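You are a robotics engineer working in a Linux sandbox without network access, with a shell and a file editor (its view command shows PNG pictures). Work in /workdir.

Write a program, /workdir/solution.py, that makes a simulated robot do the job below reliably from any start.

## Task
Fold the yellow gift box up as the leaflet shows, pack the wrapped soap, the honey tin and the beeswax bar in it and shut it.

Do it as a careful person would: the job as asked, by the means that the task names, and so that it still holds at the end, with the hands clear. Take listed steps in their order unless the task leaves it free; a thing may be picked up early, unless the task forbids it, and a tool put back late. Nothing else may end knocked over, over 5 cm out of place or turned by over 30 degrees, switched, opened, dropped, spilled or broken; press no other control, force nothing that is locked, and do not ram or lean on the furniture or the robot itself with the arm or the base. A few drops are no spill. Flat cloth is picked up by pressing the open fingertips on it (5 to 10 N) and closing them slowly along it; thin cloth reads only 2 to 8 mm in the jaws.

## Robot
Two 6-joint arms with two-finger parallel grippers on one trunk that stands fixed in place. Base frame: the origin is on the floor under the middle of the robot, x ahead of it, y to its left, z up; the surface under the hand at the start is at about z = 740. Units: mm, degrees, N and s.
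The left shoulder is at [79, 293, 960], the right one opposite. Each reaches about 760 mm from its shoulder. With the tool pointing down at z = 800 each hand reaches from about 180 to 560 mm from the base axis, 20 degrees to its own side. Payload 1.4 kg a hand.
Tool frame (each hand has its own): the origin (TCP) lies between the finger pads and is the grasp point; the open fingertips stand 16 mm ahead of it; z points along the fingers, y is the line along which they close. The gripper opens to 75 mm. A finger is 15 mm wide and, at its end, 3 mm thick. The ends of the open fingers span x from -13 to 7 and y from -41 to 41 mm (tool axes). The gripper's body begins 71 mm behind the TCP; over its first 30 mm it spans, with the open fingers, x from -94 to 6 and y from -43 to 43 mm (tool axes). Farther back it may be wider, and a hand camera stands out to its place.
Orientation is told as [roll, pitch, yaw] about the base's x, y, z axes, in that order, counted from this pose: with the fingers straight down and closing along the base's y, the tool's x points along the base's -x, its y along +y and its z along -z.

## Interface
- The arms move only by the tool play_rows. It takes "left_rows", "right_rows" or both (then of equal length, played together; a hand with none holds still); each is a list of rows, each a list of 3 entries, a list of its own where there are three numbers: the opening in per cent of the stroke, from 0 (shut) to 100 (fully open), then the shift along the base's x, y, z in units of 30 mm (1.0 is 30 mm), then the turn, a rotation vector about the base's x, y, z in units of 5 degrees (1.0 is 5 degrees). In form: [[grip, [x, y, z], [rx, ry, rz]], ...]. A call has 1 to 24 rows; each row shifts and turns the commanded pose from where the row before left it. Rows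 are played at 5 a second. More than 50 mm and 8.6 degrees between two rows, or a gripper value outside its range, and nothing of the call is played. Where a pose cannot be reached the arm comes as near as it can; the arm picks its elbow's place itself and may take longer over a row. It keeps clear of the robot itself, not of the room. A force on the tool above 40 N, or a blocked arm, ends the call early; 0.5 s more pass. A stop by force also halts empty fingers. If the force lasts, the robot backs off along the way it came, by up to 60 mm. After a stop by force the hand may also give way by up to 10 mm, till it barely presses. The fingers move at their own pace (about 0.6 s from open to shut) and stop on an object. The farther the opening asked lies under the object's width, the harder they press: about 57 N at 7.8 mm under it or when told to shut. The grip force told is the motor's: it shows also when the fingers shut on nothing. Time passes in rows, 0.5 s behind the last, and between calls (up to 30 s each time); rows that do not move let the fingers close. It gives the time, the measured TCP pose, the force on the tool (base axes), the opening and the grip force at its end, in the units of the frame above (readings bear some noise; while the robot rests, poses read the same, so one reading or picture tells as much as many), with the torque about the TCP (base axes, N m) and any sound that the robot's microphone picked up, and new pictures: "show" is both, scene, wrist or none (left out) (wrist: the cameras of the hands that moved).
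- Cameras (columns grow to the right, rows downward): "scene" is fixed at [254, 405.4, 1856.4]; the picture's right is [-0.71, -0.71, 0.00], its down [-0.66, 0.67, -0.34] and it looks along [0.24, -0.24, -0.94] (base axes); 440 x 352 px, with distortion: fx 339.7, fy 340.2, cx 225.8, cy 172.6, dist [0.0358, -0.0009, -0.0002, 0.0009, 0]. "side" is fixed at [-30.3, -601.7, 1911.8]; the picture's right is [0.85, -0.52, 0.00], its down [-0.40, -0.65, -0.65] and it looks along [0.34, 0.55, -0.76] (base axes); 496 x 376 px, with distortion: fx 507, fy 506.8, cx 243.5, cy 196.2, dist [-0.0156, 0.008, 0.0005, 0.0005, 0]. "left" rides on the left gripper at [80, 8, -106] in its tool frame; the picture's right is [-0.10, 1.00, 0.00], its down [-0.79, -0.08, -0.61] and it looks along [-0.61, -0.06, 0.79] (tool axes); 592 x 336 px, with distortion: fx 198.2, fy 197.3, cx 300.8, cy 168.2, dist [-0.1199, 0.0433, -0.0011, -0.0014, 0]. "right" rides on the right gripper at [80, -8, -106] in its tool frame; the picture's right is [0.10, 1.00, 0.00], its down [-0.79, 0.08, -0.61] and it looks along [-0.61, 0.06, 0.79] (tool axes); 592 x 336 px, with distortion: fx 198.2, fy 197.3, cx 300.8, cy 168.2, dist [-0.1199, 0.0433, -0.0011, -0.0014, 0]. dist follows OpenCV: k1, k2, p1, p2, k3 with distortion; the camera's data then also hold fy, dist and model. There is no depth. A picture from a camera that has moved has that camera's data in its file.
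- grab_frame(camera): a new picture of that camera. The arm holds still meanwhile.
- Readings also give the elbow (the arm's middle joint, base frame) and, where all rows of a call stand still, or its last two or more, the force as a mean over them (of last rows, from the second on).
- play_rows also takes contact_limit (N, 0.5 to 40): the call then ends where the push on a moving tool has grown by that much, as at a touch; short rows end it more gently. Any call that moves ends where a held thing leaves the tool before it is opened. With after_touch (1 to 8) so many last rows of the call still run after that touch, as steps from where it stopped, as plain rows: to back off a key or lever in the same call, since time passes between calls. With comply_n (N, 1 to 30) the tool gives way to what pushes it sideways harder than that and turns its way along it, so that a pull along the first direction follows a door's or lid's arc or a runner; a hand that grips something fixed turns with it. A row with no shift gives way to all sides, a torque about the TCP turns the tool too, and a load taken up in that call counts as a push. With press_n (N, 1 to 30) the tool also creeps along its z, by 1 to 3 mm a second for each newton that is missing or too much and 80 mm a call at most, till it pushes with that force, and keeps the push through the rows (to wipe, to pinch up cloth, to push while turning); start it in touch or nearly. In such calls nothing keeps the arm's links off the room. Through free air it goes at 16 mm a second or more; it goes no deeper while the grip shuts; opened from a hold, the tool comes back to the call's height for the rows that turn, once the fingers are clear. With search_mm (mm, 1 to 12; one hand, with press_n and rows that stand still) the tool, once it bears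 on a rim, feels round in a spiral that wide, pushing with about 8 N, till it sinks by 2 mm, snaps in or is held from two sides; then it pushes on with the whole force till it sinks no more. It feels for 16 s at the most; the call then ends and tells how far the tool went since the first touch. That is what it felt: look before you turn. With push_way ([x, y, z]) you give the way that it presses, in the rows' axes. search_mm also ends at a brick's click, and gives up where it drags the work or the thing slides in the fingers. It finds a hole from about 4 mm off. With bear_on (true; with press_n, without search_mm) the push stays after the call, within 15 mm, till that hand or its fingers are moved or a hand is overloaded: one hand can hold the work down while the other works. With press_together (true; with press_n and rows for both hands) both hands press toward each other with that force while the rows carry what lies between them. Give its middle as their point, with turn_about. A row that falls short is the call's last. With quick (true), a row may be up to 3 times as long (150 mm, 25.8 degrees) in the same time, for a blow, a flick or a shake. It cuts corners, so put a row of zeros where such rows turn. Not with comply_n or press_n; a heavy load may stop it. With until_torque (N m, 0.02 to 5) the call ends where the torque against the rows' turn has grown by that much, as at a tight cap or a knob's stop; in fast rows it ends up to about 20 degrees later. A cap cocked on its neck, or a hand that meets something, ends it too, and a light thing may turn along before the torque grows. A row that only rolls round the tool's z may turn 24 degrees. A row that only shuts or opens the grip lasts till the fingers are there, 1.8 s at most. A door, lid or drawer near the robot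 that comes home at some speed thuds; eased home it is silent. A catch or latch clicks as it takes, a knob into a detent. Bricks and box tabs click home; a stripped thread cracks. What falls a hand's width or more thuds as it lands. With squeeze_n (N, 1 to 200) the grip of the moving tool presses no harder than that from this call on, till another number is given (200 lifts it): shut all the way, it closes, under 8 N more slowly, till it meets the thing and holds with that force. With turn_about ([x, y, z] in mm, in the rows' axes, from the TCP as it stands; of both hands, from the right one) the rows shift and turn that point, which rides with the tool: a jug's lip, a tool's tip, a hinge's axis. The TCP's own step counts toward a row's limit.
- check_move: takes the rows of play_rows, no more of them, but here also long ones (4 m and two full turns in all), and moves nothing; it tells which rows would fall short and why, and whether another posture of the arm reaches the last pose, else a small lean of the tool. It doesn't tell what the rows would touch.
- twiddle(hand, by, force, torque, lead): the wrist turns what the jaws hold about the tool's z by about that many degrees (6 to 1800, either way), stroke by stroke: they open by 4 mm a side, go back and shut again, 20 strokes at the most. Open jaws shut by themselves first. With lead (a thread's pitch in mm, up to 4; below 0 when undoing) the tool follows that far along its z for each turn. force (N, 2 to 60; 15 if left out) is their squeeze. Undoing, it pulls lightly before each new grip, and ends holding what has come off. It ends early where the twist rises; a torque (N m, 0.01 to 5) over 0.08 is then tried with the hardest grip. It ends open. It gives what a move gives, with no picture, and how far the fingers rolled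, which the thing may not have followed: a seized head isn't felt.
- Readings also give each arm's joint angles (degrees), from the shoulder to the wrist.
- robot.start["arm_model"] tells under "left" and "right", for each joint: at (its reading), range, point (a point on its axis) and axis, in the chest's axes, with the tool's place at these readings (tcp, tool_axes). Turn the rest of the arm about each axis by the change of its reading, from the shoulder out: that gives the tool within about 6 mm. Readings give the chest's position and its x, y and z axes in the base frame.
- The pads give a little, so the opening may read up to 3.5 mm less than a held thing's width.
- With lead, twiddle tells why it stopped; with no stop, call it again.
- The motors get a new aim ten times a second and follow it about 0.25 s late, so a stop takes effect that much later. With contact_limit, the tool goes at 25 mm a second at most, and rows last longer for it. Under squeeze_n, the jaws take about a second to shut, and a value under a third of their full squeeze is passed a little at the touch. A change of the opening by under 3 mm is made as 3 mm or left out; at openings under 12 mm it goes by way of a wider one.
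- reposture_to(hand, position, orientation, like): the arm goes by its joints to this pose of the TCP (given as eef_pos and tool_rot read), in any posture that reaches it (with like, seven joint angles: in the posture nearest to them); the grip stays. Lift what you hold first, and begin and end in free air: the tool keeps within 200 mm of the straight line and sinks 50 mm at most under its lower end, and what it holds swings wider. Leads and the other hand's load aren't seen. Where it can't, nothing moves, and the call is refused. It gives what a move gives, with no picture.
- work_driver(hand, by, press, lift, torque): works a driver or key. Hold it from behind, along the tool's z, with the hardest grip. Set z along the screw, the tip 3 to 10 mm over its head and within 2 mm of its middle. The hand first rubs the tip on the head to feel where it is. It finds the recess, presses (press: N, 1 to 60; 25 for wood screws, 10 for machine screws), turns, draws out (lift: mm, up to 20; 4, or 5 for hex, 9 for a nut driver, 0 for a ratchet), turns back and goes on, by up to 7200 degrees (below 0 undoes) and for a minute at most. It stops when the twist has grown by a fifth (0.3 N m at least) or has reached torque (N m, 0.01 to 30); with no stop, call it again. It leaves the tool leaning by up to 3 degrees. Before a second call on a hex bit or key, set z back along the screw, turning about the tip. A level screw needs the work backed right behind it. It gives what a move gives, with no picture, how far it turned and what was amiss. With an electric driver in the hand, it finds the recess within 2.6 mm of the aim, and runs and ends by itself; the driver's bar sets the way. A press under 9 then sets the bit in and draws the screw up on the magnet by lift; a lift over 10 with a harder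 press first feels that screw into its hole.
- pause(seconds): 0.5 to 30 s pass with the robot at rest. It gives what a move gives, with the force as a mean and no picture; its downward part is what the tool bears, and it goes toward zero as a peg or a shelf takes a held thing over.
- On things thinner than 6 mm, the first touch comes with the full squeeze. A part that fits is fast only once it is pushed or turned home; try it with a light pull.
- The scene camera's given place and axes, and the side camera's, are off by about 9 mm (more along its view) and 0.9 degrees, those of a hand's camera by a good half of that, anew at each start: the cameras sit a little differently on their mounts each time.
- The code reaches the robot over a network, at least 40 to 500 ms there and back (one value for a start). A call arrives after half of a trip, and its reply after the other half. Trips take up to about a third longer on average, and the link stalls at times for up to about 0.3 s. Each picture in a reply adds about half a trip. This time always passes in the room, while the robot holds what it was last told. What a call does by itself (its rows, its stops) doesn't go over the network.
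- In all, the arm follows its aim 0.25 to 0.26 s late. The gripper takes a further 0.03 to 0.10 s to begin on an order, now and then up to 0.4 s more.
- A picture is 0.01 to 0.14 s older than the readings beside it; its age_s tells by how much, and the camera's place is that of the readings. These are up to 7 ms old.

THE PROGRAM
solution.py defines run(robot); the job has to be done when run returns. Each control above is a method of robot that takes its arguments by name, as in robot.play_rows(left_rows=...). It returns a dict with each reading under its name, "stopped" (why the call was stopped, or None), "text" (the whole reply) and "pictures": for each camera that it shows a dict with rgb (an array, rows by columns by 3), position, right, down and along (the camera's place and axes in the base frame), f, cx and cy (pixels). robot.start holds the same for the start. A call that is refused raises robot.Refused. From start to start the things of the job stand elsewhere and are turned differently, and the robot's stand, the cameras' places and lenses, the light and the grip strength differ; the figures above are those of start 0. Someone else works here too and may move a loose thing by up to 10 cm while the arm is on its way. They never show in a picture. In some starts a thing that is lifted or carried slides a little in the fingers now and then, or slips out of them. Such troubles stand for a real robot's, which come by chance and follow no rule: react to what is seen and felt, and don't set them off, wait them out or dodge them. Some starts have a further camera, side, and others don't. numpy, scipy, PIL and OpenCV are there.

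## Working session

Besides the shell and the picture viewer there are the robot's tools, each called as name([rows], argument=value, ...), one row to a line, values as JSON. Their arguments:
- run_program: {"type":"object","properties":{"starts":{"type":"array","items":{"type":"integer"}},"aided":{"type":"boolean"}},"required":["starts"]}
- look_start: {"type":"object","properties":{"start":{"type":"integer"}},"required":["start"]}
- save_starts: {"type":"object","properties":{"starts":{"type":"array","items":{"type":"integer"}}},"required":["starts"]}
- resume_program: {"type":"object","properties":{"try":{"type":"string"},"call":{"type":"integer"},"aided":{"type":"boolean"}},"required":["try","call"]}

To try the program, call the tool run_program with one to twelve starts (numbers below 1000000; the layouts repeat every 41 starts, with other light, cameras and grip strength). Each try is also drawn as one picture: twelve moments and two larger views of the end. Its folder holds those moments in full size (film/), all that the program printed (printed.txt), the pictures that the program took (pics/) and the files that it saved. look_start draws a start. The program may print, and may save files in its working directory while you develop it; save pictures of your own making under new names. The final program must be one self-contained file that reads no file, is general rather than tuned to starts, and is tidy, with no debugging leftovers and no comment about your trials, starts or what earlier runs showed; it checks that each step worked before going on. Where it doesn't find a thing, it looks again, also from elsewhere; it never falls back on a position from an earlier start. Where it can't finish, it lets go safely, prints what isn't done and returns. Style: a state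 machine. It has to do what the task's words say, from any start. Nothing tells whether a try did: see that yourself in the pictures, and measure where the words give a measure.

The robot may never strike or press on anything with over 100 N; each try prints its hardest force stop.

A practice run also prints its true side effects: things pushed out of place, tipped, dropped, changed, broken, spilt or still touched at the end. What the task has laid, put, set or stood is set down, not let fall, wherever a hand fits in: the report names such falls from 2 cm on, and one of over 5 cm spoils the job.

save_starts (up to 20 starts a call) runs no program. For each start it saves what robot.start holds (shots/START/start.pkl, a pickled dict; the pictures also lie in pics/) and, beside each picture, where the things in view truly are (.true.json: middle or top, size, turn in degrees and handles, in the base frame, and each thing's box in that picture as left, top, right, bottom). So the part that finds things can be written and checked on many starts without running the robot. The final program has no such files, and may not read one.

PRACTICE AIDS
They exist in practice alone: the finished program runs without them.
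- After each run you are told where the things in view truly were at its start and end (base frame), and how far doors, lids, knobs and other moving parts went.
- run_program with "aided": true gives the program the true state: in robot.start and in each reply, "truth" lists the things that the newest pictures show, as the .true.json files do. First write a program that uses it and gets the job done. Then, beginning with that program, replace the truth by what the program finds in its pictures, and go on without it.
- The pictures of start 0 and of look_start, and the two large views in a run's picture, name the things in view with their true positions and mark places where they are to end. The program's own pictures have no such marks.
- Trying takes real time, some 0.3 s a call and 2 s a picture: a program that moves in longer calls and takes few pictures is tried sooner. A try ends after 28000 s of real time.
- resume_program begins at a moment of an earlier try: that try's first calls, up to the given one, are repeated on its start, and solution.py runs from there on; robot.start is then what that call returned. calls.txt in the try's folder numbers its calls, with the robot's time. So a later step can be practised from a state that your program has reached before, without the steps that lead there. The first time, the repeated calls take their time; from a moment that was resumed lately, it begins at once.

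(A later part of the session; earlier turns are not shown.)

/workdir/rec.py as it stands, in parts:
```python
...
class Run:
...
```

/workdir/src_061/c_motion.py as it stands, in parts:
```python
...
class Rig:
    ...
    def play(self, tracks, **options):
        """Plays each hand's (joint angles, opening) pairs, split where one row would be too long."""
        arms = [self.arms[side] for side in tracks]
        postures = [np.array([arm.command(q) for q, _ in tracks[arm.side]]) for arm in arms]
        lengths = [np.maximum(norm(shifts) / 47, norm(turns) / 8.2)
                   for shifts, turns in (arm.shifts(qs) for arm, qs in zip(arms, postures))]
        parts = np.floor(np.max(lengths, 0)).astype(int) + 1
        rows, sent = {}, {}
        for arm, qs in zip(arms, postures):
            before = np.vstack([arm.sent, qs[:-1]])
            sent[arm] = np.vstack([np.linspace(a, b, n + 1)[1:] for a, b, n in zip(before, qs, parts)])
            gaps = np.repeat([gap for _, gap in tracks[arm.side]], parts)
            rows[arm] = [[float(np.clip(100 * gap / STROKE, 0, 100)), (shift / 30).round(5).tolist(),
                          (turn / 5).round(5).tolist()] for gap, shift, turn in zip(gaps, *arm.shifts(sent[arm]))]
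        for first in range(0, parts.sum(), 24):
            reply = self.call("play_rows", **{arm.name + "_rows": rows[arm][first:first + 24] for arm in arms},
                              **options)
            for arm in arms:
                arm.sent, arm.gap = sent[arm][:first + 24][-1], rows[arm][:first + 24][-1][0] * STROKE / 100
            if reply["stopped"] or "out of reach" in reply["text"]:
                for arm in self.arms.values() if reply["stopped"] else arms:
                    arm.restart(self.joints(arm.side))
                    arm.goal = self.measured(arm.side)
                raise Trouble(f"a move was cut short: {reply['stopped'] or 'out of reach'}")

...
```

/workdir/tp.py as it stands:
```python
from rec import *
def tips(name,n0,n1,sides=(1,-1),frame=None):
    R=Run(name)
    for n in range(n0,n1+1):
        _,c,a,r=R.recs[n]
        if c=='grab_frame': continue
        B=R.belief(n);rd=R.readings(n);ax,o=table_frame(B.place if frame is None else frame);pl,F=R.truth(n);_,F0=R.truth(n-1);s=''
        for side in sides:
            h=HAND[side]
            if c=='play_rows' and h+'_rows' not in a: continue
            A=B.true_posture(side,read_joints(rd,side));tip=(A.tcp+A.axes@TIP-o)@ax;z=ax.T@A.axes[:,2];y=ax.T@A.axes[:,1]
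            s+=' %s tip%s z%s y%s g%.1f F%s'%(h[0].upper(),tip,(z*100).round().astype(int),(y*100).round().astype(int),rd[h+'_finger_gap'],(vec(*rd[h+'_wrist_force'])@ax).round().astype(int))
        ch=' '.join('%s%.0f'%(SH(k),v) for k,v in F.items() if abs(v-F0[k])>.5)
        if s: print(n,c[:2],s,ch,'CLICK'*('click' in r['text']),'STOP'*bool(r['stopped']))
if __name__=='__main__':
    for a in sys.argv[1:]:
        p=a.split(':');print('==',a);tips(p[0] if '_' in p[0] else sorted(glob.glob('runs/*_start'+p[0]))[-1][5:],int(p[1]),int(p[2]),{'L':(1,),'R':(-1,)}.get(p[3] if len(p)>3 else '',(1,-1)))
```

```bash
cd /workdir && sed -n 345,475p src/b_vision.py; for s in 1 5 13 16 29 38 30; do echo == $s; grep -h "goods \['right'\]\|  pick" runs/061_start$s/log.txt | sed 's/array//g' | cut -c1-150; done
```

```text
            for rim in self.rims(place=vec(*self.place[:2], yaw)):
                shadow = camera[1] + (rim - camera[1]) * (camera[1][2] - TABLE) / (camera[1][2] - rim[:, 2:])
                cv2.fillPoly(shape, [np.int32(((shadow[:, :2] - self.place[:2]) / cell + half) * 8)], 1, shift=3)
            pattern = np.float32(shape) * 1.3 - np.float32(grown(shape, 3)) * 0.3
            _, score, _, spot = cv2.minMaxLoc(cv2.matchTemplate(evidence, pattern, cv2.TM_CCORR))
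            best = max(best, (score, *(self.place[:2] + steps[np.add(spot, half)]), yaw))
        self.reset("place", best[1:], (15, 15, 4))


@dataclass(frozen=True)
class Good:
    """A thing to pack: its size, and where in the box's frame its underside goes."""
    name: str
    length: float
    width: float
    height: float
    berth: tuple

    @property
    def round(self):
        return self.length == self.width

    def shift(self, place, other):
        """How far the good's corners have come from one place to the other."""
        x, y, turn = place - other
        return norm(vec(x, y, 0 if self.round else 0.6 * ((turn + 90) % 180 - 90)))


SOAP = Good("wrapped soap", 78, 48, 17, (4, -21, CARD))
WAX = Good("beeswax bar", 75, 34, 16, (4, 29, CARD))
TIN = Good("honey tin", 56, 56, 18, (4, -16, CARD + SOAP.height))
GOODS = (SOAP, WAX, TIN)
BOARD_SIZE = vec(130, 280, 8)
LEAFLET_SIZE = vec(430, 300, 275)


def blobs(mask):
    return [c[:, 0] for c in cv2.findContours(np.uint8(mask), cv2.RETR_LIST, cv2.CHAIN_APPROX_NONE)[0]]


def standing_out(good, view):
    """The colour map in which a good is brighter than its surroundings, and levels to cut it at."""
    if good is SOAP:
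        return -view.warm, np.arange(-0.28, 0.06, 0.04)
    if good is WAX:
        return view.yellow, np.arange(0.31, 0.8, 0.05)
    return -view.yellow, np.arange(-0.46, -0.05, 0.04)


def looks_like(good, view, inside, ring):
    warm, yellow = view.warm[inside], view.yellow[inside]
    if good is SOAP:
        green = (warm < max(0.02, np.median(view.warm[ring]) - 0.22)) & (yellow > 0.15)
        return green.mean() > 0.12 and np.percentile(yellow, 10) < min(np.median(yellow[green]) - 0.1, 0.42)
    if good is WAX:
        return np.median(warm) > 0.33 * np.median(yellow) and np.median(view.light[inside]) > 0.45
    return np.median(view.light[inside]) > 0.5 and np.percentile(view.warm[ring], 22) > np.median(warm) + 0.02


def spot_good(good, view, camera, support):
    """Each (misfit, place) at which a view shows something of a good's colour, shape and size."""
    image, levels = standing_out(good, view)
    height, spots = support + good.height * (1 if good.round else 0.5), []
    for contour in (c for level in levels for c in blobs(image > level) if 24 < len(c) < 600):
        if contour.min() < 1 or (contour.max(0) > np.flip(image.shape) - 2).any():
            continue
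        hull = cv2.convexHull(contour)
        outline = np.float32(view.cast(camera, hull[:, 0], height)[:, :2])
        centre, size, yaw = cv2.minAreaRect(outline)
        yaw += 90 * (size[1] > size[0])
        ray = vec(*centre, height) - camera[1]
        pixel = norm(ray) / view.focal[0]
        if not (120 < centre[0] < 950 and abs(centre[1]) < 650) or norm(ray) > -2.2 * ray[2]:
            continue
        # Seen at a slant, a block's sides widen its outline; of the tin only the top is white.
        slant = -7 if good.round else np.abs(ray @ rot(yaw * Z))[:2] / -ray[2] * good.height
        misfit = norm((np.sort(size)[::-1] + pixel / 2 - vec(good.length, good.width) - slant) / (4 + pixel))
        fill = cv2.contourArea(outline) / max(size[0] * size[1], 1)
        misfit += abs(fill - (0.79 if good.round else 0.93)) / 0.12
        if misfit > 2.5:
            continue
        inside = cv2.fillPoly(np.zeros(image.shape, np.uint8), [hull], 1)
        distance = cv2.distanceTransform(1 - inside, cv2.DIST_L2, 3) * pixel
        inside, ring = inside > 0, (distance > 2 + pixel) & (distance < 11 + pixel)
        if good.round and pixel < 1.6:      # from close by, the tin's gold rim shows round its label
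            ring = (distance > 0) & (distance < 3 + pixel)
        contrast = np.median(image[inside]) - np.percentile(image[ring], 65)
        if contrast > 0.09 and np.mean(view.yellow[ring] < 0.13) < 0.35 and looks_like(good, view, inside, ring):
            spots.append((misfit + 0.1 / contrast, vec(*centre, yaw)))
    return spots


def spot_board(view, camera, goods):
    """The place of the pale board, near the goods that have been seen."""
    if not goods:
        return None
    middle, cell, half = np.mean(goods, 0)[:2], 5, 36
    steps = np.arange(-half - 30, half + 31) * cell
    ground = np.stack(np.meshgrid(steps, steps, [0]), -1)[:, :, 0] + vec(*middle, TABLE + BOARD_SIZE[2])
    u, v = np.moveaxis(view.project(camera, ground), -1, 0)
    colour, known = sample(view.yellow + view.warm, u, v), sample(view.usable, u, v) > 0.9
    if known.sum() < 100:
        return None
    evidence = np.float32(np.clip((np.median(colour[known]) - 0.13 - colour) / 0.08, -1, 1) * known)
    for place in goods:
        evidence[norm(ground[..., :2] - place[:2]) < 42] = 1
    best = (-np.inf,)
    for yaw in range(0, 180, 3):
        corners = block((0, 0, yaw), *BOARD_SIZE)[[0, 2, 6, 4], :2]
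        shape = cv2.fillPoly(np.zeros((2 * half + 1,) * 2, np.float32), [np.int32((corners / cell + half) * 8)], 1, shift=3)
        _, score, _, spot = cv2.minMaxLoc(cv2.matchTemplate(evidence, 2 * shape - grown(shape, 3), cv2.TM_CCORR))
        best = max(best, (score, *(middle + steps[np.add(spot, half)]), yaw))
    return vec(*best[1:])


def spot_leaflet(view, camera):
    """The corners of the tent that the leaflet forms, from its white face in a fixed camera."""
    white = np.uint8((view.yellow < 0.17) & (view.light > 0.55))
    white = cv2.morphologyEx(white, cv2.MORPH_CLOSE, np.ones((3, 3)))
    outlines = [np.float32(view.cast(camera, c, TABLE)[:, :2]) for c in blobs(white) if len(c) > 120]
    sheets = [o for o in outlines if min(cv2.minAreaRect(o)[1]) > 130 and o[:, 0].mean() > 520]
    if not sheets:
        return None
    sheet = max(sheets, key=cv2.contourArea)
    corners = cv2.approxPolyDP(cv2.convexHull(sheet, clockwise=False), 15, True)[:, 0]
    left, right = max(zip(corners, np.roll(corners, -1, 0)), key=lambda edge: edge[0][1] - edge[1][1])
    along = vec(*(left - right), 0) / norm(left - right)
    back, foot = np.cross(along, Z), vec(*right, TABLE)
    width, depth, height = LEAFLET_SIZE
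    return np.array([foot + a * along + b * back + c * Z for a in (-5, width + 20)
                     for b, c in ((-5, 0), (depth / 2 - 20, height), (depth / 2 + 20, height), (depth, 0))])
== 1
256 480.3   goods ['right'] [(' bar', ([ 468., -121.,  149.]), ([ 9.6,  1.7, -0. ]))]
256 480.3   pick beeswax bar right [ 467.6 -121.3  329. ] ((30, 0),) true [[458.0, -123.0, 756.0], -31.0]
258 483.6   goods ['right'] [(' bar', ([ 467., -120.,  150.]), ([9.3, 2.8, 0.8]))]
274 510.8   goods ['right'] [('soap', ([519., -48., 142.]), ([11.4,  2.8,  0.2]))]
274 510.8   pick wrapped soap right [519.4 -48.2 322.2] ((30, 0),) true [[508.0, -51.0, 756.0], -38.0]
276 514.4   goods ['right'] [('soap', ([519., -47., 143.]), ([10.5,  3.8,  0.9]))]
301 553.9   goods ['right'] [(' tin', ([ 415., -195.,  171.]), ([ 7.7,  2.4, 26.3]))]
301 553.9   pick honey tin right [ 414.7 -194.6  291.3] ((30, 0),) true [[407.0, -197.0, 757.0], -35.0]
303 558.2   goods ['right'] [(' tin', ([ 414., -192.,   28.]), ([ 7.4,  4.8, 63.4]))]
== 5
267 477.6   goods ['right'] [(' bar', ([ 446., -183.,   64.]), ([ 5.9, -4.4, -0.3]))]
267 477.6   pick beeswax bar right [ 445.9 -183.4   63.7] ((30, 0),) true [[440.0, -179.0, 756.0], -116.0]
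269 480.3   goods ['right'] [(' bar', ([ 445., -182.,   63.]), ([ 5.3, -3.1, -1. ]))]
286 505.9   goods ['right'] [('soap', ([ 522., -225.,   57.]), ([ 6.4, -2.2,  0.2]))]
286 505.9   pick wrapped soap right [ 522.4 -225.2   57.2] ((30, 0),) true [[516.0, -223.0, 756.0], -123.0]
288 508.6   goods ['right'] [('soap', ([ 522., -224.,   57.]), ([ 6.4, -1.4, -0.2]))]
304 530.4   goods ['right'] [(' tin', ([ 367., -138.,   74.]), ([ 4.9, -3.2, 13.7]))]
304 530.4   pick honey tin right [ 366.9 -138.2   73.7] ((30, 0),) true [[362.0, -135.0, 757.0], -120.0]
306 533.2   goods ['right'] [(' tin', ([ 368., -137.,   80.]), ([ 5.7, -1.8, 19.8]))]
== 13
257 401.2   goods ['right'] [(' bar', ([ 376., -199.,  171.]), ([-3.5, -0.3,  0.9]))]
257 401.2   pick beeswax bar right [ 376.5 -199.3  350.9] ((30, 0),) true [[380.0, -199.0, 756.0], -10.0]
259 403.3   goods ['right'] [(' bar', ([ 376., -199.,  172.]), ([-4.3,  0.5,  2.1]))]
274 424.5   goods ['right'] [('soap', ([ 402., -115.,  164.]), ([-0.4, -2.2,  0.6]))]
274 424.5   pick wrapped soap right [ 401.6 -115.2  343.6] ((30, 0),) true [[402.0, -113.0, 756.0], -17.0]
276 426.9   goods ['right'] [('soap', ([ 402., -115.,  163.]), ([ 0.5, -2.2, -0.1]))]
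290 446.1   goods ['right'] [(' tin', ([ 351., -287.,   99.]), ([ -6.8,  -1. , -66.9]))]
290 446.1   pick honey tin right [ 351.2 -287.   279.1] ((30, 0),) true [[358.0, -286.0, 757.0], -14.0]
292 449.8   goods ['right'] [(' tin', ([ 353., -284.,   17.]), ([-5.3,  1.7, 30.7]))]
== 16
284 469.7   goods ['right'] [(' bar', ([ 542., -124.,    2.]), ([10.6, -0.4,  0.1]))]
284 469.7   pick beeswax bar right [ 541.6 -124.4    2.1] ((30, 0),) true [[531.0, -124.0, 756.0], 2.0]
286 471.5   goods ['right'] []
300 491.2   goods ['right'] [('soap', ([546., -35., 176.]), ([12.5,  1. ,  0.7]))]
300 491.2   pick wrapped soap right [546.5 -35.  355.7] ((30, 0),) true [[534.0, -36.0, 756.0], -5.0]
302 493.2   goods ['right'] [('soap', ([547., -38., 175.]), ([12.7, -1.6, -0.1]))]
317 514.4   goods ['right'] [(' tin', ([ 537., -215.,  148.]), ([  8. ,  -0.8, -30. ]))]
317 514.4   pick honey tin right [ 537.  -214.8  283. ] ((30, 0),) true [[529.0, -214.0, 757.0], -2.0]
319 518.1   goods ['right'] [(' tin', ([ 536., -218.,   21.]), ([ 6.8, -3.5, 22.9]))]
== 29
248 414.2   goods ['right'] [(' bar', ([ 380., -121.,   64.]), ([5.2, 1.9, 1.4]))]
248 414.2   pick beeswax bar right [ 380.2 -121.1   64.4] ((30, 0),) true [[375.0, -123.0, 756.0], -117.0]
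250 416.6   goods ['right'] [(' bar', ([ 383., -123.,   62.]), ([ 7.7,  0.3, -0.8]))]
267 442.1   goods ['right'] [('soap', ([ 459., -167.,   54.]), ([ 8.7,  2.3, -1.5]))]
267 442.1   pick wrapped soap right [ 458.7 -166.7   54.5] ((30, 0),) true [[450.0, -169.0, 756.0], -124.0]
269 444.6   goods ['right'] [('soap', ([ 459., -166.,   56.]), ([ 8.8,  3.3, -0.3]))]
285 465.6   goods ['right'] [(' tin', ([305., -76.,  39.]), ([  7.2,   0.5, -20.1]))]
285 465.6   pick honey tin right [305.2 -75.5  68.9] ((30, 0),) true [[298.0, -76.0, 757.0], -121.0]
287 467.9   goods ['right'] [(' tin', ([305., -76.,  25.]), ([  7.2,  -0.1, -34. ]))]
== 38
273 425.4   goods ['right'] [(' bar', ([ 551., -105.,   77.]), ([12.1,  1.5, -0.6]))]
273 425.4   pick beeswax bar right [ 551.1 -105.5   77.4] ((30, 0),) true [[539.0, -107.0, 756.0], -102.0]
275 427.9   goods ['right'] [(' bar', ([ 550., -103.,   78.]), ([11.2,  3.6,  0.5]))]
292 450.5   goods ['right'] [('soap', ([ 641., -128.,   70.]), ([17.1,  3.3, -0.9]))]
292 450.5   pick wrapped soap right [ 641.1 -127.7   70.1] ((52, 0),) true [[624.0, -131.0, 756.0], -109.0]
294 453.5   goods ['right'] []
305 470.7   goods ['right'] [('soap', ([ 598., -116.,   28.]), ([12. ,  3.7, -0.5]))]
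305 470.7   pick wrapped soap right [ 598.  -116.3   28.5] ((30, 0),) true [[586.0, -120.0, 756.0], -151.0]
307 472.1   goods ['right'] [('soap', ([ 601., -116.,   28.]), ([15.3,  3.7, -0.6]))]
321 489.0   goods ['right'] [(' tin', ([463., -82., 132.]), ([10.2, -0.4, 58. ]))]
321 489.0   pick honey tin right [463.2 -82.4 312. ] ((30, 0),) true [[453.0, -82.0, 757.0], -106.0]
323 492.2   goods ['right'] [(' tin', ([462., -82.,   1.]), ([  8.6,   0.1, -72.9]))]
== 30
251 401.1   goods ['right'] [(' bar', ([ 595., -323.,   29.]), ([-3. ,  1.8, -0.1]))]
251 401.1   pick beeswax bar right [ 595.  -323.2   28.9] ((30, 0),) true [[598.0, -325.0, 756.0], 29.0]
253 403.2   goods ['right'] [(' bar', ([ 596., -322.,   29.]), ([-2. ,  3.3, -0.1]))]
268 428.1   goods ['right'] [('soap', ([ 562., -240.,   24.]), ([1.5, 6. , 1.7]))]
268 428.1   pick wrapped soap right [ 561.5 -240.    23.7] ((30, 0),) true [[560.0, -246.0, 756.0], 22.0]
270 430.0   goods ['right'] [('soap', ([ 563., -242.,   23.]), ([2.8, 3.9, 1. ]))]
290 454.7   goods ['right'] [('soap', ([ 560., -239.,   25.]), ([1.1, 4.9, 0.1]))]
290 454.7   pick wrapped soap right [ 560.1 -239.1   25.1] ((30, 0),) true [[559.0, -244.0, 756.0], 25.0]
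292 456.6   goods ['right'] [('soap', ([ 561., -239.,   23.]), ([ 2.3,  4.7, -1.6]))]
306 478.6   goods ['right'] [(' tin', ([ 635., -402.,   11.]), ([ -0.8,   5. , -14.2]))]
306 478.6   pick honey tin right [ 635.2 -402.    10.8] ((30, 0),) true [[636.0, -407.0, 757.0], 25.0]
308 480.3   goods ['right'] []
```

```bash
cd /workdir && cat d16.py; python d16.py '0[56][8901]' 2>&1 | grep -v blocked | cut -c1-220 | tail -30; python tp.py 061_start13:396:411:L | cut -c1-150; python - <<'E'
from rec import *
R=Run('061_start13')
for n in (409,410):
    print(n,R.recs[n][2]); print(R.recs[n][3]['text'][-400:])
E
```

```text
from rec import *
for d in sorted(glob.glob('runs/%s_start*'%sys.argv[1])):
    R=Run(d[5:])
    for n,c,a,r in R.recs:
        if c=='start' or not (r['stopped'] or 'out of reach' in r['text']): continue
        print(d[14:],n,[(h,len(a[h+'_rows'])) for h in('left','right') if h+'_rows' in a],[l[:230] for l in r['text'].splitlines() if 'reach' in l or 'stopped' in l])
        for side in HAND:
            if HAND[side]+'_rows' in a:
                rd=R.readings(n);q=read_joints(rd,side);print('     q',q.round(),'lee %.1f'%leeway(side,q),'F',rd[HAND[side]+'_wrist_force'],'tcp',rd[HAND[side]+'_eef_pos'])
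Traceback (most recent call last):
  File "/workdir/d16.py", line 3, in <module>
    R=Run(d[5:])
  File "/workdir/rec.py", line 9, in __init__
    s.dir='runs/'+name;recs,s.looks=pickle.load(open(s.dir+'/record.pkl','rb'))
                                                ~~~~^^^^^^^^^^^^^^^^^^^^^^^^^^
FileNotFoundError: [Errno 2] No such file or directory: 'runs/050_start0/record.pkl'
== 061_start13:396:411:L
397 pl  L tip[ 53.8  28.5 166.1] z[-38 -90 -19] y[ 44   0 -90] g74.7 F[-6  6  3]   
398 pl  L tip[ 56.8  26.  166.9] z[-38 -91 -19] y[ 44   0 -90] g74.7 F[-4  4  1]   
399 pl  L tip[ 41.2  24.1 157.3] z[-21 -91 -36] y[ 87  -1 -49] g37.0 F[ 3 -2  2] Lid-4 Tk114  
402 pl  L tip[ 12.   24.4 148.7] z[-12 -91 -40] y[ 97  -2 -24] g37.4 F[ 1 -1  2] Lid15  
403 pl  L tip[ 13.3  24.7 148.9] z[-11 -91 -40] y[ 97  -2 -23] g37.4 F[ 0 -2  2]   
404 pl  L tip[-10.2  24.5 133.9] z[  3 -91 -41] y[99 -2 12] g37.0 F[ 3 -3  1] Lid34  
405 pl  L tip[ -8.9  25.1 133.7] z[  4 -91 -41] y[99 -1 12] g37.0 F[ 0 -1  2]   
406 pl  L tip[-22.7  25.1 115.8] z[ 14 -91 -39] y[93 -2 37] g37.0 F[-1  0  5] Lid49  
407 pl  L tip[-21.5  25.5 115.1] z[ 15 -91 -39] y[93 -1 38] g37.0 F[ 1 -1  4] Lid50  
408 pl  L tip[-29.1  25.1  98.7] z[ 21 -91 -37] y[85 -2 52] g37.0 F[0 0 4] Lid62 Tk114  
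409 pl  L tip[-27.4  27.   99.3] z[ 22 -91 -37] y[85 -1 53] g37.0 F[ 1 -4  0] Lid63  
410 pl  L tip[-30.4  25.3  92.7] z[ 27 -91 -30] y[75  0 67] g36.6 F[0 1 0] Lid67 Tk112  STOP
411 pl  L tip[-30.4  25.3  92.6] z[ 27 -91 -30] y[75  0 67] g36.6 F[ 0  1 -1]   
409 {'left_rows': [[48.747376718215726, [0.13386, 0.13344, 0.28835], [-0.11138, -0.21854, 0.13187]]]}
: [-0.5, -55.8, 42.5]
right_wrist_force: [-0.3, -0.4, 0.5]
right_moment: [0.01, 0.01, -0.02]
right_finger_gap: 31.8
right_gripper_force: 0.0
right_joint angles: [11.9, 28.1, 0.0, 97.1, 2.9, 65.5, -18.3]
right_elbow: [201.1, -270.0, 1193.0]
left joints allow a turn about the tool's z of: [80.0, -150.0]
chest position: [0.1, 0.1, 960.0]
chest axes: [[1.0, 0.0, 0.0], [0.0, 1.0, 0.0], [0.0, 0.0, 1.0]]
410 {'left_rows': [[48.747376718215726, [-0.14017, -0.05035, -0.4509], [0.78646, -0.58953, -0.13716]], [48.747376718215726, [-0.05177, -0.01569, -0.26861], [0.71593, -0.70834, -0.09425]]]}
er_gap: 31.8
right_gripper_force: 0.1
right_joint angles: [11.9, 28.1, 0.0, 97.1, 2.9, 65.5, -18.3]
right_elbow: [201.1, -270.0, 1193.0]
left joints allow a turn about the tool's z of: [70.0, -160.0]
chest position: [0.1, 0.1, 960.0]
chest axes: [[1.0, 0.0, 0.0], [0.0, 1.0, 0.0], [0.0, 0.0, 1.0]]
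stopped in row 2 (left hand): the held thing left the tool; the commanded pose is now the measured one
```

```bash
cd /workdir && grep -H "held thing left" runs/05[89]_*/log.txt runs/06*/log.txt | grep TROUBLE | sed 's/a move was cut short: //; s/the held thing left the tool; the commanded pose is now the measured one//; s/runs.//; s/log.txt//' | cut -c1-200; grep -H "TROUBLE" runs/061*/log.txt | grep -v "held thing left" | sed 's/runs.//; s/log.txt//' | cut -c1-190
```

```text
059_start11/:343 578.4 TROUBLE stopped in row 10 (right hand):  ['roll_wall', 'latch', 'follow', 'follow', 'flush', 'play']
059_start13/:253 400.6 TROUBLE stopped in row 7 (right hand):  ['roll_wall', 'station', 'bring', 'f', 'carry', 'follow', 'follow', 'flush', 'play']
061_start12/:307 561.6 TROUBLE stopped in row 4 (right hand):  ['pack', 'put', 'go_to', 'travel', 'swing', 'play']
061_start13/:410 611.5 TROUBLE stopped in row 2 (left hand):  ['shut_lid', 'follow', 'follow', 'flush', 'play']
061_start30/:274 437.3 TROUBLE stopped in row 4 (right hand):  ['pack', 'f', 'pick', 'follow', 'follow', 'flush', 'play']
061_start37/:325 532.1 TROUBLE stopped in row 4 (right hand):  ['pack', 'f', 'pick', 'follow', 'follow', 'flush', 'play']
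061_start12/:473 814.7 TROUBLE the left hand cannot reach that far ['press_lid', 'follow', 'follow', 'between']
061_start12/:486 835.8 TROUBLE the left hand cannot reach that far ['press_lid', 'follow', 'follow', 'between']
061_start12/:499 855.9 TROUBLE the left hand cannot reach that far ['press_lid', 'follow', 'follow', 'between']
061_start13/:423 630.0 TROUBLE the left hand cannot reach that far ['press_lid', 'follow', 'follow', 'between']
061_start13/:439 651.3 TROUBLE the right fingers are 0.0 mm apart, not 4 to 14 ['shut_lid', 'lid_station', 'station', 'bring', 'hold', 'follow', 'follow', 'verify']
061_start13/:506 734.5 TROUBLE the left hand cannot reach that far ['press_lid', 'follow', 'follow', 'between']
061_start28/: 63 125.8 TROUBLE the left fingers are 58.1 mm apart, not 60 to 72 ['crease_front', 'follow', 'follow', 'verify']
061_start7/: 61 137.5 TROUBLE a move was cut short: stopped in row 11 (right hand): the arm was blocked; the commanded pose is now the measured one ['raise_front', 'hold', 'follow', 'follow'
061_start7/: 76 172.2 TROUBLE a move was cut short: stopped in row 11 (right hand): the arm was blocked; the commanded pose is now the measured one ['raise_front', 'hold', 'follow', 'follow'
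061_start7/: 91 206.5 TROUBLE a move was cut short: stopped in row 11 (right hand): the arm was blocked; the commanded pose is now the measured one ['raise_front', 'hold', 'follow', 'follow'
061_start7/:106 240.3 TROUBLE a move was cut short: stopped in row 11 (right hand): the arm was blocked; the commanded pose is now the measured one ['raise_front', 'hold', 'follow', 'follow'
```

```bash
cd /workdir && python tp.py 059_start13:245:256 | cut -c1-170; grep -A3 "^25[0-4] " runs/059_start13/trace.txt | cut -c1-160 | head -12; python tp.py 059_start11:334:345:R | cut -c1-170
```

```text
== 059_start13:245:256
247 pl  R tip[-40.6 -37.3  75.3] z[  7  54 -84] y[-100    0   -8] g36.3 F[-7 -5  6] B59 Rfe111 Rbe89 Ro62 Rt40 Ri74  
248 pl  R tip[-41.1 -29.6  71. ] z[  6  57 -82] y[-100   -1   -8] g36.3 F[-6 -5 10] F84 Rfe134 Rbe99 Ro69 Rt40  
249 pl  R tip[-39.9 -25.3  69.6] z[  6  58 -81] y[-100   -2   -8] g1.9 F[-2 -1 10] F88 B60 Rfe85 Rbe72 Ro51 Rt35 Ri69  
250 pl  L tip[ 28.6  99.3 132.9] z[ 22 -13 -97] y[18 98 -9] g41.1 F[-2  1  2] Lo32  
253 pl  R tip[-114.1  -57.7   34.7] z[  9  48 -87] y[-98  18   0] g0.0 F[1 0 4] F67 B53 Rfe79 Ro50  STOP
254 pl  R tip[-113.3  -57.3   35.3] z[  9  48 -87] y[-98  18   0] g24.1 F[ 0 -1  0] F68  
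255 pl  R tip[-122.  -105.   130.7] z[  9  48 -87] y[-98  19   0] g24.1 F[-4 -2 -1]   
256 re  L tip[ 16.1  79.2 133.2] z[ 22 -14 -97] y[21 97 -9] g41.1 F[0 0 0] R tip[-122.3 -105.4  130.8] z[  9  48 -87] y[-98  19   0] g24.1 F[0 1 0]   
250 397.8  play_ L11      g41.1/1.9 Lo32 
252 397.8   fit FAILED ['scene', 'left'] 52/243 chi 5
252 397.8 ROLL_WALL -1 at [469. 202.   9.] {'r': 'front'} | true Ri69 Rt35 Ro51 Rbe72 Rfe84 Rw5 B60 F88 Lfe83 Lo32 Lbe74
252 397.8   carry right front [[455.0, 201.0, 4.0], [440.0, 200.0, 0.0]]
253 400.6  play_ R7       g41.1/0.0 Ro50 Rfe79 B53 F67 box[492. 199.  -2.] t37 stopped in row 7 (right hand): the held thing left the tool; the commanded pose i
253 400.6 TROUBLE a move was cut short: stopped in row 7 (right hand): the held thing left the tool; the commanded pose is now the measured one ['roll_wall', 's
254 401.9  play_ R2       g41.1/24.1 F68 box[493. 199.  -2.] t38 
255 403.8  play_ R6 200   g41.1/24.1  box[493. 199.  -2.] t38 
256 404.6  repos          g41.1/24.1  box[493. 199.  -2.] t38 
257 405.5  repos          g41.1/24.1  box[493. 199.  -2.] t38 
== 059_start11:334:345:R
336 pl  R tip[ 14.4 -81.2  63.5] z[ 53  60 -60] y[-1 71 71] g61.9 F[-5 -7  2] Rbe80 Ro71 Rt15 Ri89  
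338 pl  R tip[ 19.3 -59.4  63.9] z[ 56   6 -83] y[  1 100   7] g47.9 F[0 1 8] F92 Lfe76 Lo6 Rfe146 Rbe106 Ro91 Rt-7 Ri119  
339 pl  R tip[ 23.  -63.1  60.6] z[ 57  10 -81] y[ 0 99 12] g43.8 F[-1  0  9] Lbe88 Lo8 Rfe141 Ri120  
340 pl  R tip[ 23.4 -63.2  62.8] z[ 57   9 -82] y[ 0 99 12] g41.3 F[0 1 7] Lo9 Rfe135 Rbe105 Rt-9 Ri122  
341 pl  R tip[ 23.6 -64.   59.8] z[ 57   9 -82] y[ 0 99 11] g39.9 F[ 0 -2 10] Lbe88 Lo10 Rfe129 Rbe104 Ri124  
342 pl  R tip[ 24.5 -65.1  62.8] z[ 57   8 -82] y[ 1 99 11] g35.3 F[ 1 -1  6] Rfe122 Rbe102 Rt-8 Ri127  
343 pl  R tip[ 26.2 -77.4  51.8] z[ 58   4 -82] y[ -2 100   4] g10.1 F[ 0 -4  1] Lo15 Rfe90 Rbe90 Rt45 Ri128  STOP
344 pl  R tip[ 27.9 -76.7  52.1] z[ 58   5 -81] y[ -1 100   5] g34.6 F[ -5 -10   1] Lbe87 Rfe89 Rbe89 Ro88 Rt29 Ri116  
345 pl  R tip[-33.2 -81.6 138.8] z[ 57   5 -82] y[ -1 100   5] g34.6 F[-1 -1 -2] F82 B86 Lbe91 Rfe88 Rt10 Ri77  
```

```bash
cd /workdir && sed -n 1,345p src/b_vision.py
```

```text
# ------------------------------------------------------------------------------------- vision

# The fingers' outline as a hand's camera sees it: (z, y beyond the pad) along their flat face,
# and (z, x) along the far edge of the pad.
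FINGER_FACE_X, FINGER_END_Z = 7.4, 12.85
FINGER_OUTER = [(15.7, -1.54), (11.7, 2.06), (7.7, 2.83), (2.7, 3.7), (-2.3, 4.6), (-7.3, 5.45),
                (-13.3, 6.65), (-19.3, 8.99), (-25.3, 11.49), (-31.3, 13.97), (-37.3, 16.48),
                (-43.3, 18.98)]
FINGER_INNER = [(10.7, -8.45), (5.7, -12.98), (-0.3, -18.02), (-6.3, -21.92), (-12.3, -25.87),
                (-18.3, -29.76), (-24.3, -33.88), (-30.3, -37.81), (-36.3, -41.96)]


def read_joints(readings, side):
    return inverse(side, vec(*readings[HAND[side] + "_eef_pos"]),
                   from_rpy(readings[HAND[side] + "_tool_rot"]))


def sample(image, u, v, outside=0.0):
    return cv2.remap(image, np.float32(u), np.float32(v), cv2.INTER_LINEAR, borderValue=outside)


def grown(mask, radius):
    shape = cv2.getStructuringElement(cv2.MORPH_ELLIPSE, (2 * radius + 1,) * 2)
    return cv2.dilate(np.uint8(mask), shape)


class View:
    """A picture with its lens, its colour maps and the posture of the arm that took it."""

    def __init__(self, name, picture, readings):
        self.name, self.rgb = name, picture["rgb"]
        self.side = {"left": LEFT, "right": RIGHT}.get(name)
        self.focal, self.centre = vec(picture["f"], picture["fy"]), vec(picture["cx"], picture["cy"])
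        self.dist = vec(*picture["dist"])
        u, _, v = np.linalg.svd(np.c_[picture["right"], picture["down"], picture["along"]])
        self.axes, self.position = u @ v, vec(*picture["position"])
        if self.side:
            self.q, self.gap = read_joints(readings, self.side), readings[name + "_finger_gap"]
            tool = Posture(self.side, self.q)
            self.axes, self.position = tool.axes.T @ self.axes, (self.position - tool.tcp) @ tool.axes
        red, green, blue = cv2.split(cv2.GaussianBlur(np.float32(self.rgb), (0, 0), 0.6))
        total = (red + green + blue + 24) / 3
        self.yellow, self.warm = (green - blue) / total, (red - green) / total
        wood = (self.yellow > 0.22) & (self.warm > 0.6 * self.yellow)
        wood |= wood.sum() < 500
        self.light = np.maximum(red, green) / np.median(red[wood])
        self.gold = self.yellow - self.warm / 2
        self.gold -= np.median(self.gold[wood])
        # The robot is grey, black or white; where it stands, nothing is known of the card.
        robot = (self.yellow < 0.17) | (self.light < (0.42 if self.side else 0.3))
        self.usable = np.float32(1 - grown(robot, 3 if self.side else 2))
        self.coloured = np.float32(1 - grown(self.yellow < 0.17, 1))
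        self.shade = np.log(total)
        self.card = np.clip((self.gold - 0.15) / 0.08, -1, 1) * self.usable

    def project(self, camera, points):
        seen = (points - camera[1]) @ camera[0]
        xy = seen[..., :2] / np.maximum(seen[..., 2], norm(seen[..., :2]) / 2.5 + 1e-6)[..., None]
        x, y, r2 = xy[..., 0], xy[..., 1], dot(xy, xy)
        k1, k2, p1, p2 = self.dist[:4]
        skew = np.stack([2 * p1 * x * y + p2 * (r2 + 2 * x * x),
                         2 * p2 * x * y + p1 * (r2 + 2 * y * y)], -1)
        return (xy * (1 + k1 * r2 + k2 * r2 * r2)[..., None] + skew) * self.focal + self.centre

    def cast(self, camera, pixels, height):
        """Where the rays through these pixels meet the level plane at this height."""
        ideal = np.float64((pixels - self.centre) / self.focal).reshape(-1, 1, 2)
        xy = cv2.undistortPointsIter(ideal, np.eye(3), self.dist, None, None, (3, 40, 1e-6))
        rays = np.c_[xy.reshape(-1, 2), np.ones(len(xy))] @ camera[0].T
        return camera[1] + rays * ((camera[1][2] - height) / np.maximum(-rays[:, 2:], 0.05))

    def edge_rows(self, camera, points, along, outward):
        """For points on edges: pixels, the edges' normals there, and how a twist moves them."""
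        pixels = self.project(camera, points)
        slopes = np.stack([self.project(camera, points + 0.1 * e) - pixels for e in (X, Y, Z)], -1) * 10
        tangent = np.einsum("nij,nj->ni", slopes, along)
        normal = tangent[:, ::-1] * (1, -1) / (norm(tangent)[:, None] + 1e-9)
        normal *= np.sign(dot(np.einsum("nij,nj->ni", slopes, outward), normal))[:, None]
        gradient = np.einsum("ni,nij->nj", normal, slopes)
        return pixels, normal, np.c_[np.cross(points, gradient), gradient]

    def silhouette(self, camera, rims):
        mask = np.zeros(self.card.shape, np.float32)
        for rim in rims:
            cv2.fillPoly(mask, [np.int32(self.project(camera, rim) * 8)], 1, shift=3)
        return mask


def twists(axes, through=None):
    """Twists (6 x n) of a degree's turn about these axes, or of a millimetre's shift along them."""
    axes = np.atleast_2d(axes)
    if through is None:
        return np.c_[0 * axes, axes].T
    return np.radians(np.c_[axes, np.cross(through, axes)]).T


def find_edges(image, usable, pixels, normals, reach, width, floor):
    """Offset and height of the steepest fall along each normal, from a level above `floor`."""
    far = np.max(reach) + width / 2
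    steps, span = np.arange(-far, far + 0.1, 0.25), int(width * 4)
    u, v = np.moveaxis(pixels[:, None] + steps[:, None] * normals[:, None], -1, 0)
    profile, offsets = sample(image, u, v), steps[span // 2:][:len(steps) - span]
    fall = (profile[:, :-span] - profile[:, span:]) * (profile[:, :-span] > floor)
    fall *= sample(usable, u, v)[:, span // 2:][:, :len(offsets)] > 0.9
    share = np.abs(offsets) / np.reshape(reach, (-1, 1))
    best = (fall * (share <= 1) * (1 - 0.3 * share ** 2)).argmax(1)
    return offsets[best], fall[np.arange(len(best)), best]


def robust_step(information, drift, rows, errors, noise, scale):
    """The Gauss-Newton step, with outliers weighed down, and the information after it."""
    step = np.zeros(len(drift))
    for _ in range(4):
        weights = 1 / noise ** 2 / (1 + ((errors - rows @ step) / scale) ** 2)
        total = information + rows.T @ (rows * weights[:, None])
        step = np.linalg.solve(total, rows.T @ (weights * errors) - information @ drift)
    return step, total


def convincing(matched, seen, surprise):
    """Whether a fit has found enough of an outline, and near enough to where that was expected."""
    return matched >= max(25, 0.55 * seen) and surprise <= 60


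def finger_outline(gap):
    """Points on the fingers' outline, with the outline's direction and its outward side."""
    points, along, outward = [], [], []
    for s in (-1, 1):
        lines = [([(FINGER_FACE_X, s * (gap / 2 + y), z) for z, y in FINGER_OUTER], s * Y)]
        if gap > 60:
            lines.append(([(x, s * gap / 2, z) for z, x in FINGER_INNER], -s * Y))
        for line, side in lines:
            points += line + [(FINGER_FACE_X, s * (gap / 2 + 1), FINGER_END_Z)]
            along += list(np.gradient(np.array(line), axis=0)) + [Y]
            outward += [side] * len(line) + [Z]
    return np.array(points), np.array(along), np.array(outward)


class Belief:
    """One Gaussian over the arms' errors, the cameras' places, the box's place and its folds."""

    def __init__(self):
        blocks = {"place": ((400, 200, 0), (300, 300, 90))}
        blocks.update({name: ((0,), (0.4,)) for name in FOLDS})
        blocks.update({name: ((0,) * 6, (0.7,) * 3 + (7, 7, 10)) for name in ("scene", "side")})
        for side in HAND:
            blocks[side, "offset"] = ((0, -0.5, 0.7, 1.6, 0, 0), (1.5, 1.5, 1.5, 3, 3, 4))
            blocks[side, "sag"] = ((0, 0.09, 0.04, 0.6, 1.5, 0), (0.01, 0.04, 0.1, 0.5, 0.7, 0.01))
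            blocks[side, "base"] = ((0, -1.4, 0, 7, 0, -5), (0.6, 0.6, 0.01, 5, 4, 4))
            blocks[side, "mount"] = ((0, 0, 0, -2, 0, 2.7), (0.4, 0.4, 0.4, 4, 3, 4))
        ends = np.cumsum([len(mean) for mean, _ in blocks.values()])
        self.slots = {key: np.arange(end - len(blocks[key][0]), end) for key, end in zip(blocks, ends)}
        self.mean = np.concatenate([mean for mean, _ in blocks.values()]).astype(float)
        self.cov = np.diag(np.concatenate([sigma for _, sigma in blocks.values()]) ** 2.0)

    def __getitem__(self, key):
        return self.mean[self.slots[key]]

    @property
    def place(self):
        return self["place"]

    @property
    def folds(self):
        return {name: self[name][0] for name in FOLDS}

    def reset(self, key, mean, sigma):
        slot = self.slots[key]
        self.cov[slot], self.cov[:, slot] = 0, 0
        self.mean[slot], self.cov[slot, slot] = mean, np.square(sigma)

    def loosen(self, key, sigma):
        self.cov[self.slots[key], self.slots[key]] += np.square(sigma)

    def true_posture(self, side, q):
        """Where the arm really is when its joints read q."""
        arm = Posture(side, q + self[side, "offset"] + self[side, "sag"] * Posture(side, q).weight_torques())
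        turn, origin = rot(self[side, "base"][:3]), shoulder_of(side)
        shift = origin + self[side, "base"][3:] - turn @ origin
        arm.points, arm.tcp = arm.points @ turn.T + shift, arm.tcp @ turn.T + shift
        arm.hinges, arm.axes = arm.hinges @ turn.T, turn @ arm.axes
        return arm

    def joints_for(self, side, tcp, axes):
        """What the joints read when the tool really is at this pose."""
        turn, origin = rot(self[side, "base"][:3]), shoulder_of(side)
        q = inverse(side, (tcp - origin - self[side, "base"][3:]) @ turn + origin, turn.T @ axes)
        return q - self[side, "offset"] - self[side, "sag"] * Posture(side, q).weight_torques()

    def camera(self, view):
        """Axes and position of a view's camera."""
        if not view.side:
            return rot(self[view.name][:3]) @ view.axes, view.position + self[view.name][3:]
        arm, mount = self.true_posture(view.side, view.q), self[view.side, "mount"]
        return arm.axes @ rot(mount[:3]) @ view.axes, arm.tcp + arm.axes @ (view.position + mount[3:])

    def camera_twists(self, view, position):
        moves = np.zeros((6, len(self.mean)))
        if not view.side:
            moves[:, self.slots[view.name]] = np.c_[twists(np.eye(3), position), twists(np.eye(3))]
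            return moves
        side, arm = view.side, self.true_posture(view.side, view.q)
        joints = twists(arm.hinges, arm.points)
        moves[:, self.slots[side, "offset"]] = joints
        moves[:, self.slots[side, "sag"]] = joints * Posture(side, view.q).weight_torques()
        moves[:, self.slots[side, "base"]] = np.c_[twists(np.eye(3), arm.points[0]), twists(np.eye(3))]
        moves[:, self.slots[side, "mount"]] = np.c_[twists(arm.axes.T, position), twists(arm.axes.T)]
        return moves

    def fit_mount(self, side, views):
        """Finds how a hand's camera sits on the hand from the fingers' outline in its pictures."""
        start, slot = self[side, "mount"], self.slots[side, "mount"]
        information, mount = np.linalg.inv(self.cov[np.ix_(slot, slot)]), start.copy()
        for reach in (20, 10, 4, 2, 2):
            rows, errors = [], []
            for view in views:
                camera = rot(mount[:3]) @ view.axes, view.position + mount[3:]
                pixels, normals, wrenches = view.edge_rows(camera, *finger_outline(view.gap))
                offsets, falls = find_edges(-view.light, 1 + 0 * view.light, pixels, normals, reach, 2, -0.6)
                moves = np.c_[twists(np.eye(3), camera[1]), twists(np.eye(3))]
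                rows.append(-(wrenches @ moves)[falls > 0.14])
                errors.append(offsets[falls > 0.14])
            scale = max(0.6, reach / 4)
            mount += robust_step(information, mount - start, np.vstack(rows), np.concatenate(errors),
                                 scale, scale)[0]
        self.reset((side, "mount"), mount, (0.3, 0.3, 0.3, 0.8, 0.8, 0.8))

    def rims(self, folds=None, place=None):
        place = self.place if place is None else place
        return [placed(place, rim) for rim in panel_points(folds or self.folds, "rim")]

    def card_edges(self):
        """Points on all edges of the card with their directions, and which folds carry them."""
        box_axes, origin = table_frame(self.place)
        folds, parts, hinges = self.folds, [], []
        for name, panel in PANELS.items():
            axes, shift = panel_frame(folds, name)
            axes, shift = box_axes @ axes, box_axes @ shift + origin
            ones = np.ones((len(panel.edge), 1))
            parts.append((panel.edge @ axes.T + shift, panel.normals @ axes.T, ones * axes[:, 2],
                          ones * [fold in lineage(name) for fold in FOLDS]))
            if name in FOLDS:
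                hinges.append(twists(axes @ panel.hinge, axes @ panel.pivot + shift))
        return *map(np.vstack, zip(*parts)), np.hstack(hinges)

    def outline_rows(self, view, camera, edges, rims):
        """The card's outline in a view: pixels, normals, pixels per mm and the Jacobian."""
        points, outward, faces, carried, hinges = edges
        pixels, normals, wrenches = view.edge_rows(camera, points, np.cross(faces, outward), outward)
        pixels += normals * np.abs(dot(wrenches[:, 3:], faces))[:, None] * CARD / 2
        zoom, mask = norm(wrenches[:, 3:]), view.silhouette(camera, rims)

        def at(image, offset):
            return sample(image, *(pixels + normals * np.reshape(offset, (-1, 1))).T[:, None])[0]

        keep = ((at(mask, 1.5) + at(mask, 3.5) < 0.2) & (at(mask, -2 - 1.5 * zoom) > 0.8)
                & (at(view.usable, -2) + at(view.usable, 2) > 1.9) & (zoom < 4))
        wrenches = wrenches[keep]
        rows = -wrenches @ self.camera_twists(view, camera[1])
        rows[:, self.slots["place"]] = wrenches @ np.c_[twists([X, Y]), twists(Z, vec(*self.place[:2], 0))]
        rows[:, [self.slots[name][0] for name in FOLDS]] = wrenches @ hinges * carried[keep]
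        jitter = -wrenches @ np.c_[twists(np.eye(3), camera[1]), twists(np.eye(3))]
        return pixels[keep], normals[keep], zoom[keep], rows, np.c_[jitter, np.ones(len(jitter))]

    def fit(self, views):
        """Fits the card's outline to these views. Keeps the result only if it is a good match."""
        start, size = self.mean.copy(), len(self.mean)
        # Each view has its own small error of turn, of shift, and of how far bright edges bloom.
        spreads = [np.repeat((0.2, 0.7, 0.3) if view.side else (0.02, 0.3, 0.4), (3, 3, 1)) for view in views]
        prior = block_diag(self.cov, np.diag(np.concatenate(spreads) ** 2))
        information, drift = np.linalg.inv(prior), np.zeros(len(prior))
        for narrowing in (1, 0.6, 0.35, 0.2, 0.1, 0.05):
            edges, rims, found, shares = self.card_edges(), self.rims(), [], []
            for view, slot in zip(views, np.arange(size, len(drift)).reshape(-1, 7)):
                axes, position = self.camera(view)
                camera = rot(drift[slot[:3]]) @ axes, position + drift[slot[3:6]]
                pixels, normals, zoom, rows, jitter = self.outline_rows(view, camera, edges, rims)
                if len(pixels) < 8:
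                    continue
                rows = np.pad(rows, ((0, 0), (0, len(drift) - size)))
                rows[:, slot] = jitter
                slack = np.hypot(0.6, 1.2 * zoom)
                reach = np.clip(2.5 * narrowing * np.sqrt(dot(rows @ prior, rows)), 2.5 * slack, 40)
                pixels += drift[slot[6]] * normals
                offsets, falls = find_edges(view.gold, view.usable, pixels, normals, reach, 3, 0.12)
                hit = falls > 0.09
                found.append([a[hit] for a in (rows, offsets, 2 * slack, np.maximum(0.8 * slack, reach / 4))])
                shares.append(((hit & (np.abs(offsets) < 1.6 * slack)).sum(), len(hit)))
            if not found:
                break
            step, total = robust_step(information, drift, *map(np.concatenate, zip(*found)))
            drift += step
            self.mean = start + drift[:size]
        matched, seen = np.sum(shares, 0) if shares else (0, 0)
        if not convincing(matched, seen, drift @ information @ drift):
            self.mean = start
            return False
        self.cov = np.linalg.inv(total)[:size, :size]
        return True

    def contour_score(self, view, camera, folds, name):
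        """The length (mm) of a panel's visible edges that show in the shading, less those that do not."""
        panel, (axes, shift) = PANELS[name], panel_frame(folds, name)
        box_axes, origin = table_frame(self.place)
        points = panel.edge @ axes.T + shift
        shown = ~hidden(folds, (camera[1] - origin) @ box_axes, points)
        shown &= np.abs((panel.edge - panel.pivot) @ np.cross(panel.hinge, Z)) > CARD
        outward = panel.normals @ axes.T @ box_axes.T
        pixels, normals, _ = view.edge_rows(camera, placed(self.place, points),
                                            np.cross(box_axes @ axes[:, 2], outward), outward)
        u, v = np.moveaxis(pixels[:, None] + np.linspace(-1, 1, 7)[:, None] * normals[:, None] * (3 if view.side else 1.5), -1, 0)
        shown &= sample(view.coloured, u, v).min(1) > 0.9
        return 6 * (np.clip(np.ptp(sample(view.shade, u, v), axis=1) / 0.07 - 1.5, -1, 1) * shown).sum()

    def sweep(self, views, name, angles, doubt):
        """Sets a fold to the angle that fits the views best; a change has to outweigh the doubt (mm2)."""
        folds, cameras = self.folds, [self.camera(view) for view in views]
        moving = [name in lineage(panel) for panel in PANELS]
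        fixed = [rim for rim, moves in zip(self.rims(), moving) if not moves]
        pivot = placed(self.place, on_panel(folds, name, *PANELS[name].pivot[:2])[None])[0]
        evidence = [view.card * (1 - view.silhouette(camera, fixed))
                    * (max(norm(camera[1] - pivot), 150) / view.focal[0]) ** 2
                    for view, camera in zip(views, cameras)]
        angles, scores = np.r_[folds[name], angles], []
        for angle in angles:
            shape = {**folds, name: angle}
            rims = list(itertools.compress(self.rims(shape), moving))
            scores.append(sum(float(np.vdot(area, view.silhouette(camera, rims)))
                              + 5 * self.contour_score(view, camera, shape, name)
                              for view, camera, area in zip(views, cameras, evidence)))
        scores = np.array(scores) - doubt * np.minimum(np.abs(angles - folds[name]) / 20, 1)
        self.reset(name, angles[scores.argmax()], 4)

    def locate(self, view, turn, distance):
        """Searches a fixed camera's picture for the box, within this turn and distance."""
        camera, cell, half = self.camera(view), 5, 66
        steps = np.arange(-half - distance // cell, half + distance // cell + 1) * cell
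        ground = np.stack(np.meshgrid(steps, steps, [0]), -1)[:, :, 0] + vec(*self.place[:2], TABLE)
        evidence = sample(view.card, *np.moveaxis(view.project(camera, ground), -1, 0))
        best = (-np.inf,)
        for yaw in self.place[2] + np.arange(-turn, turn + 1, 4):
            shape = np.zeros((2 * half + 1,) * 2, np.uint8)
            for rim in self.rims(place=vec(*self.place[:2], yaw)):
```

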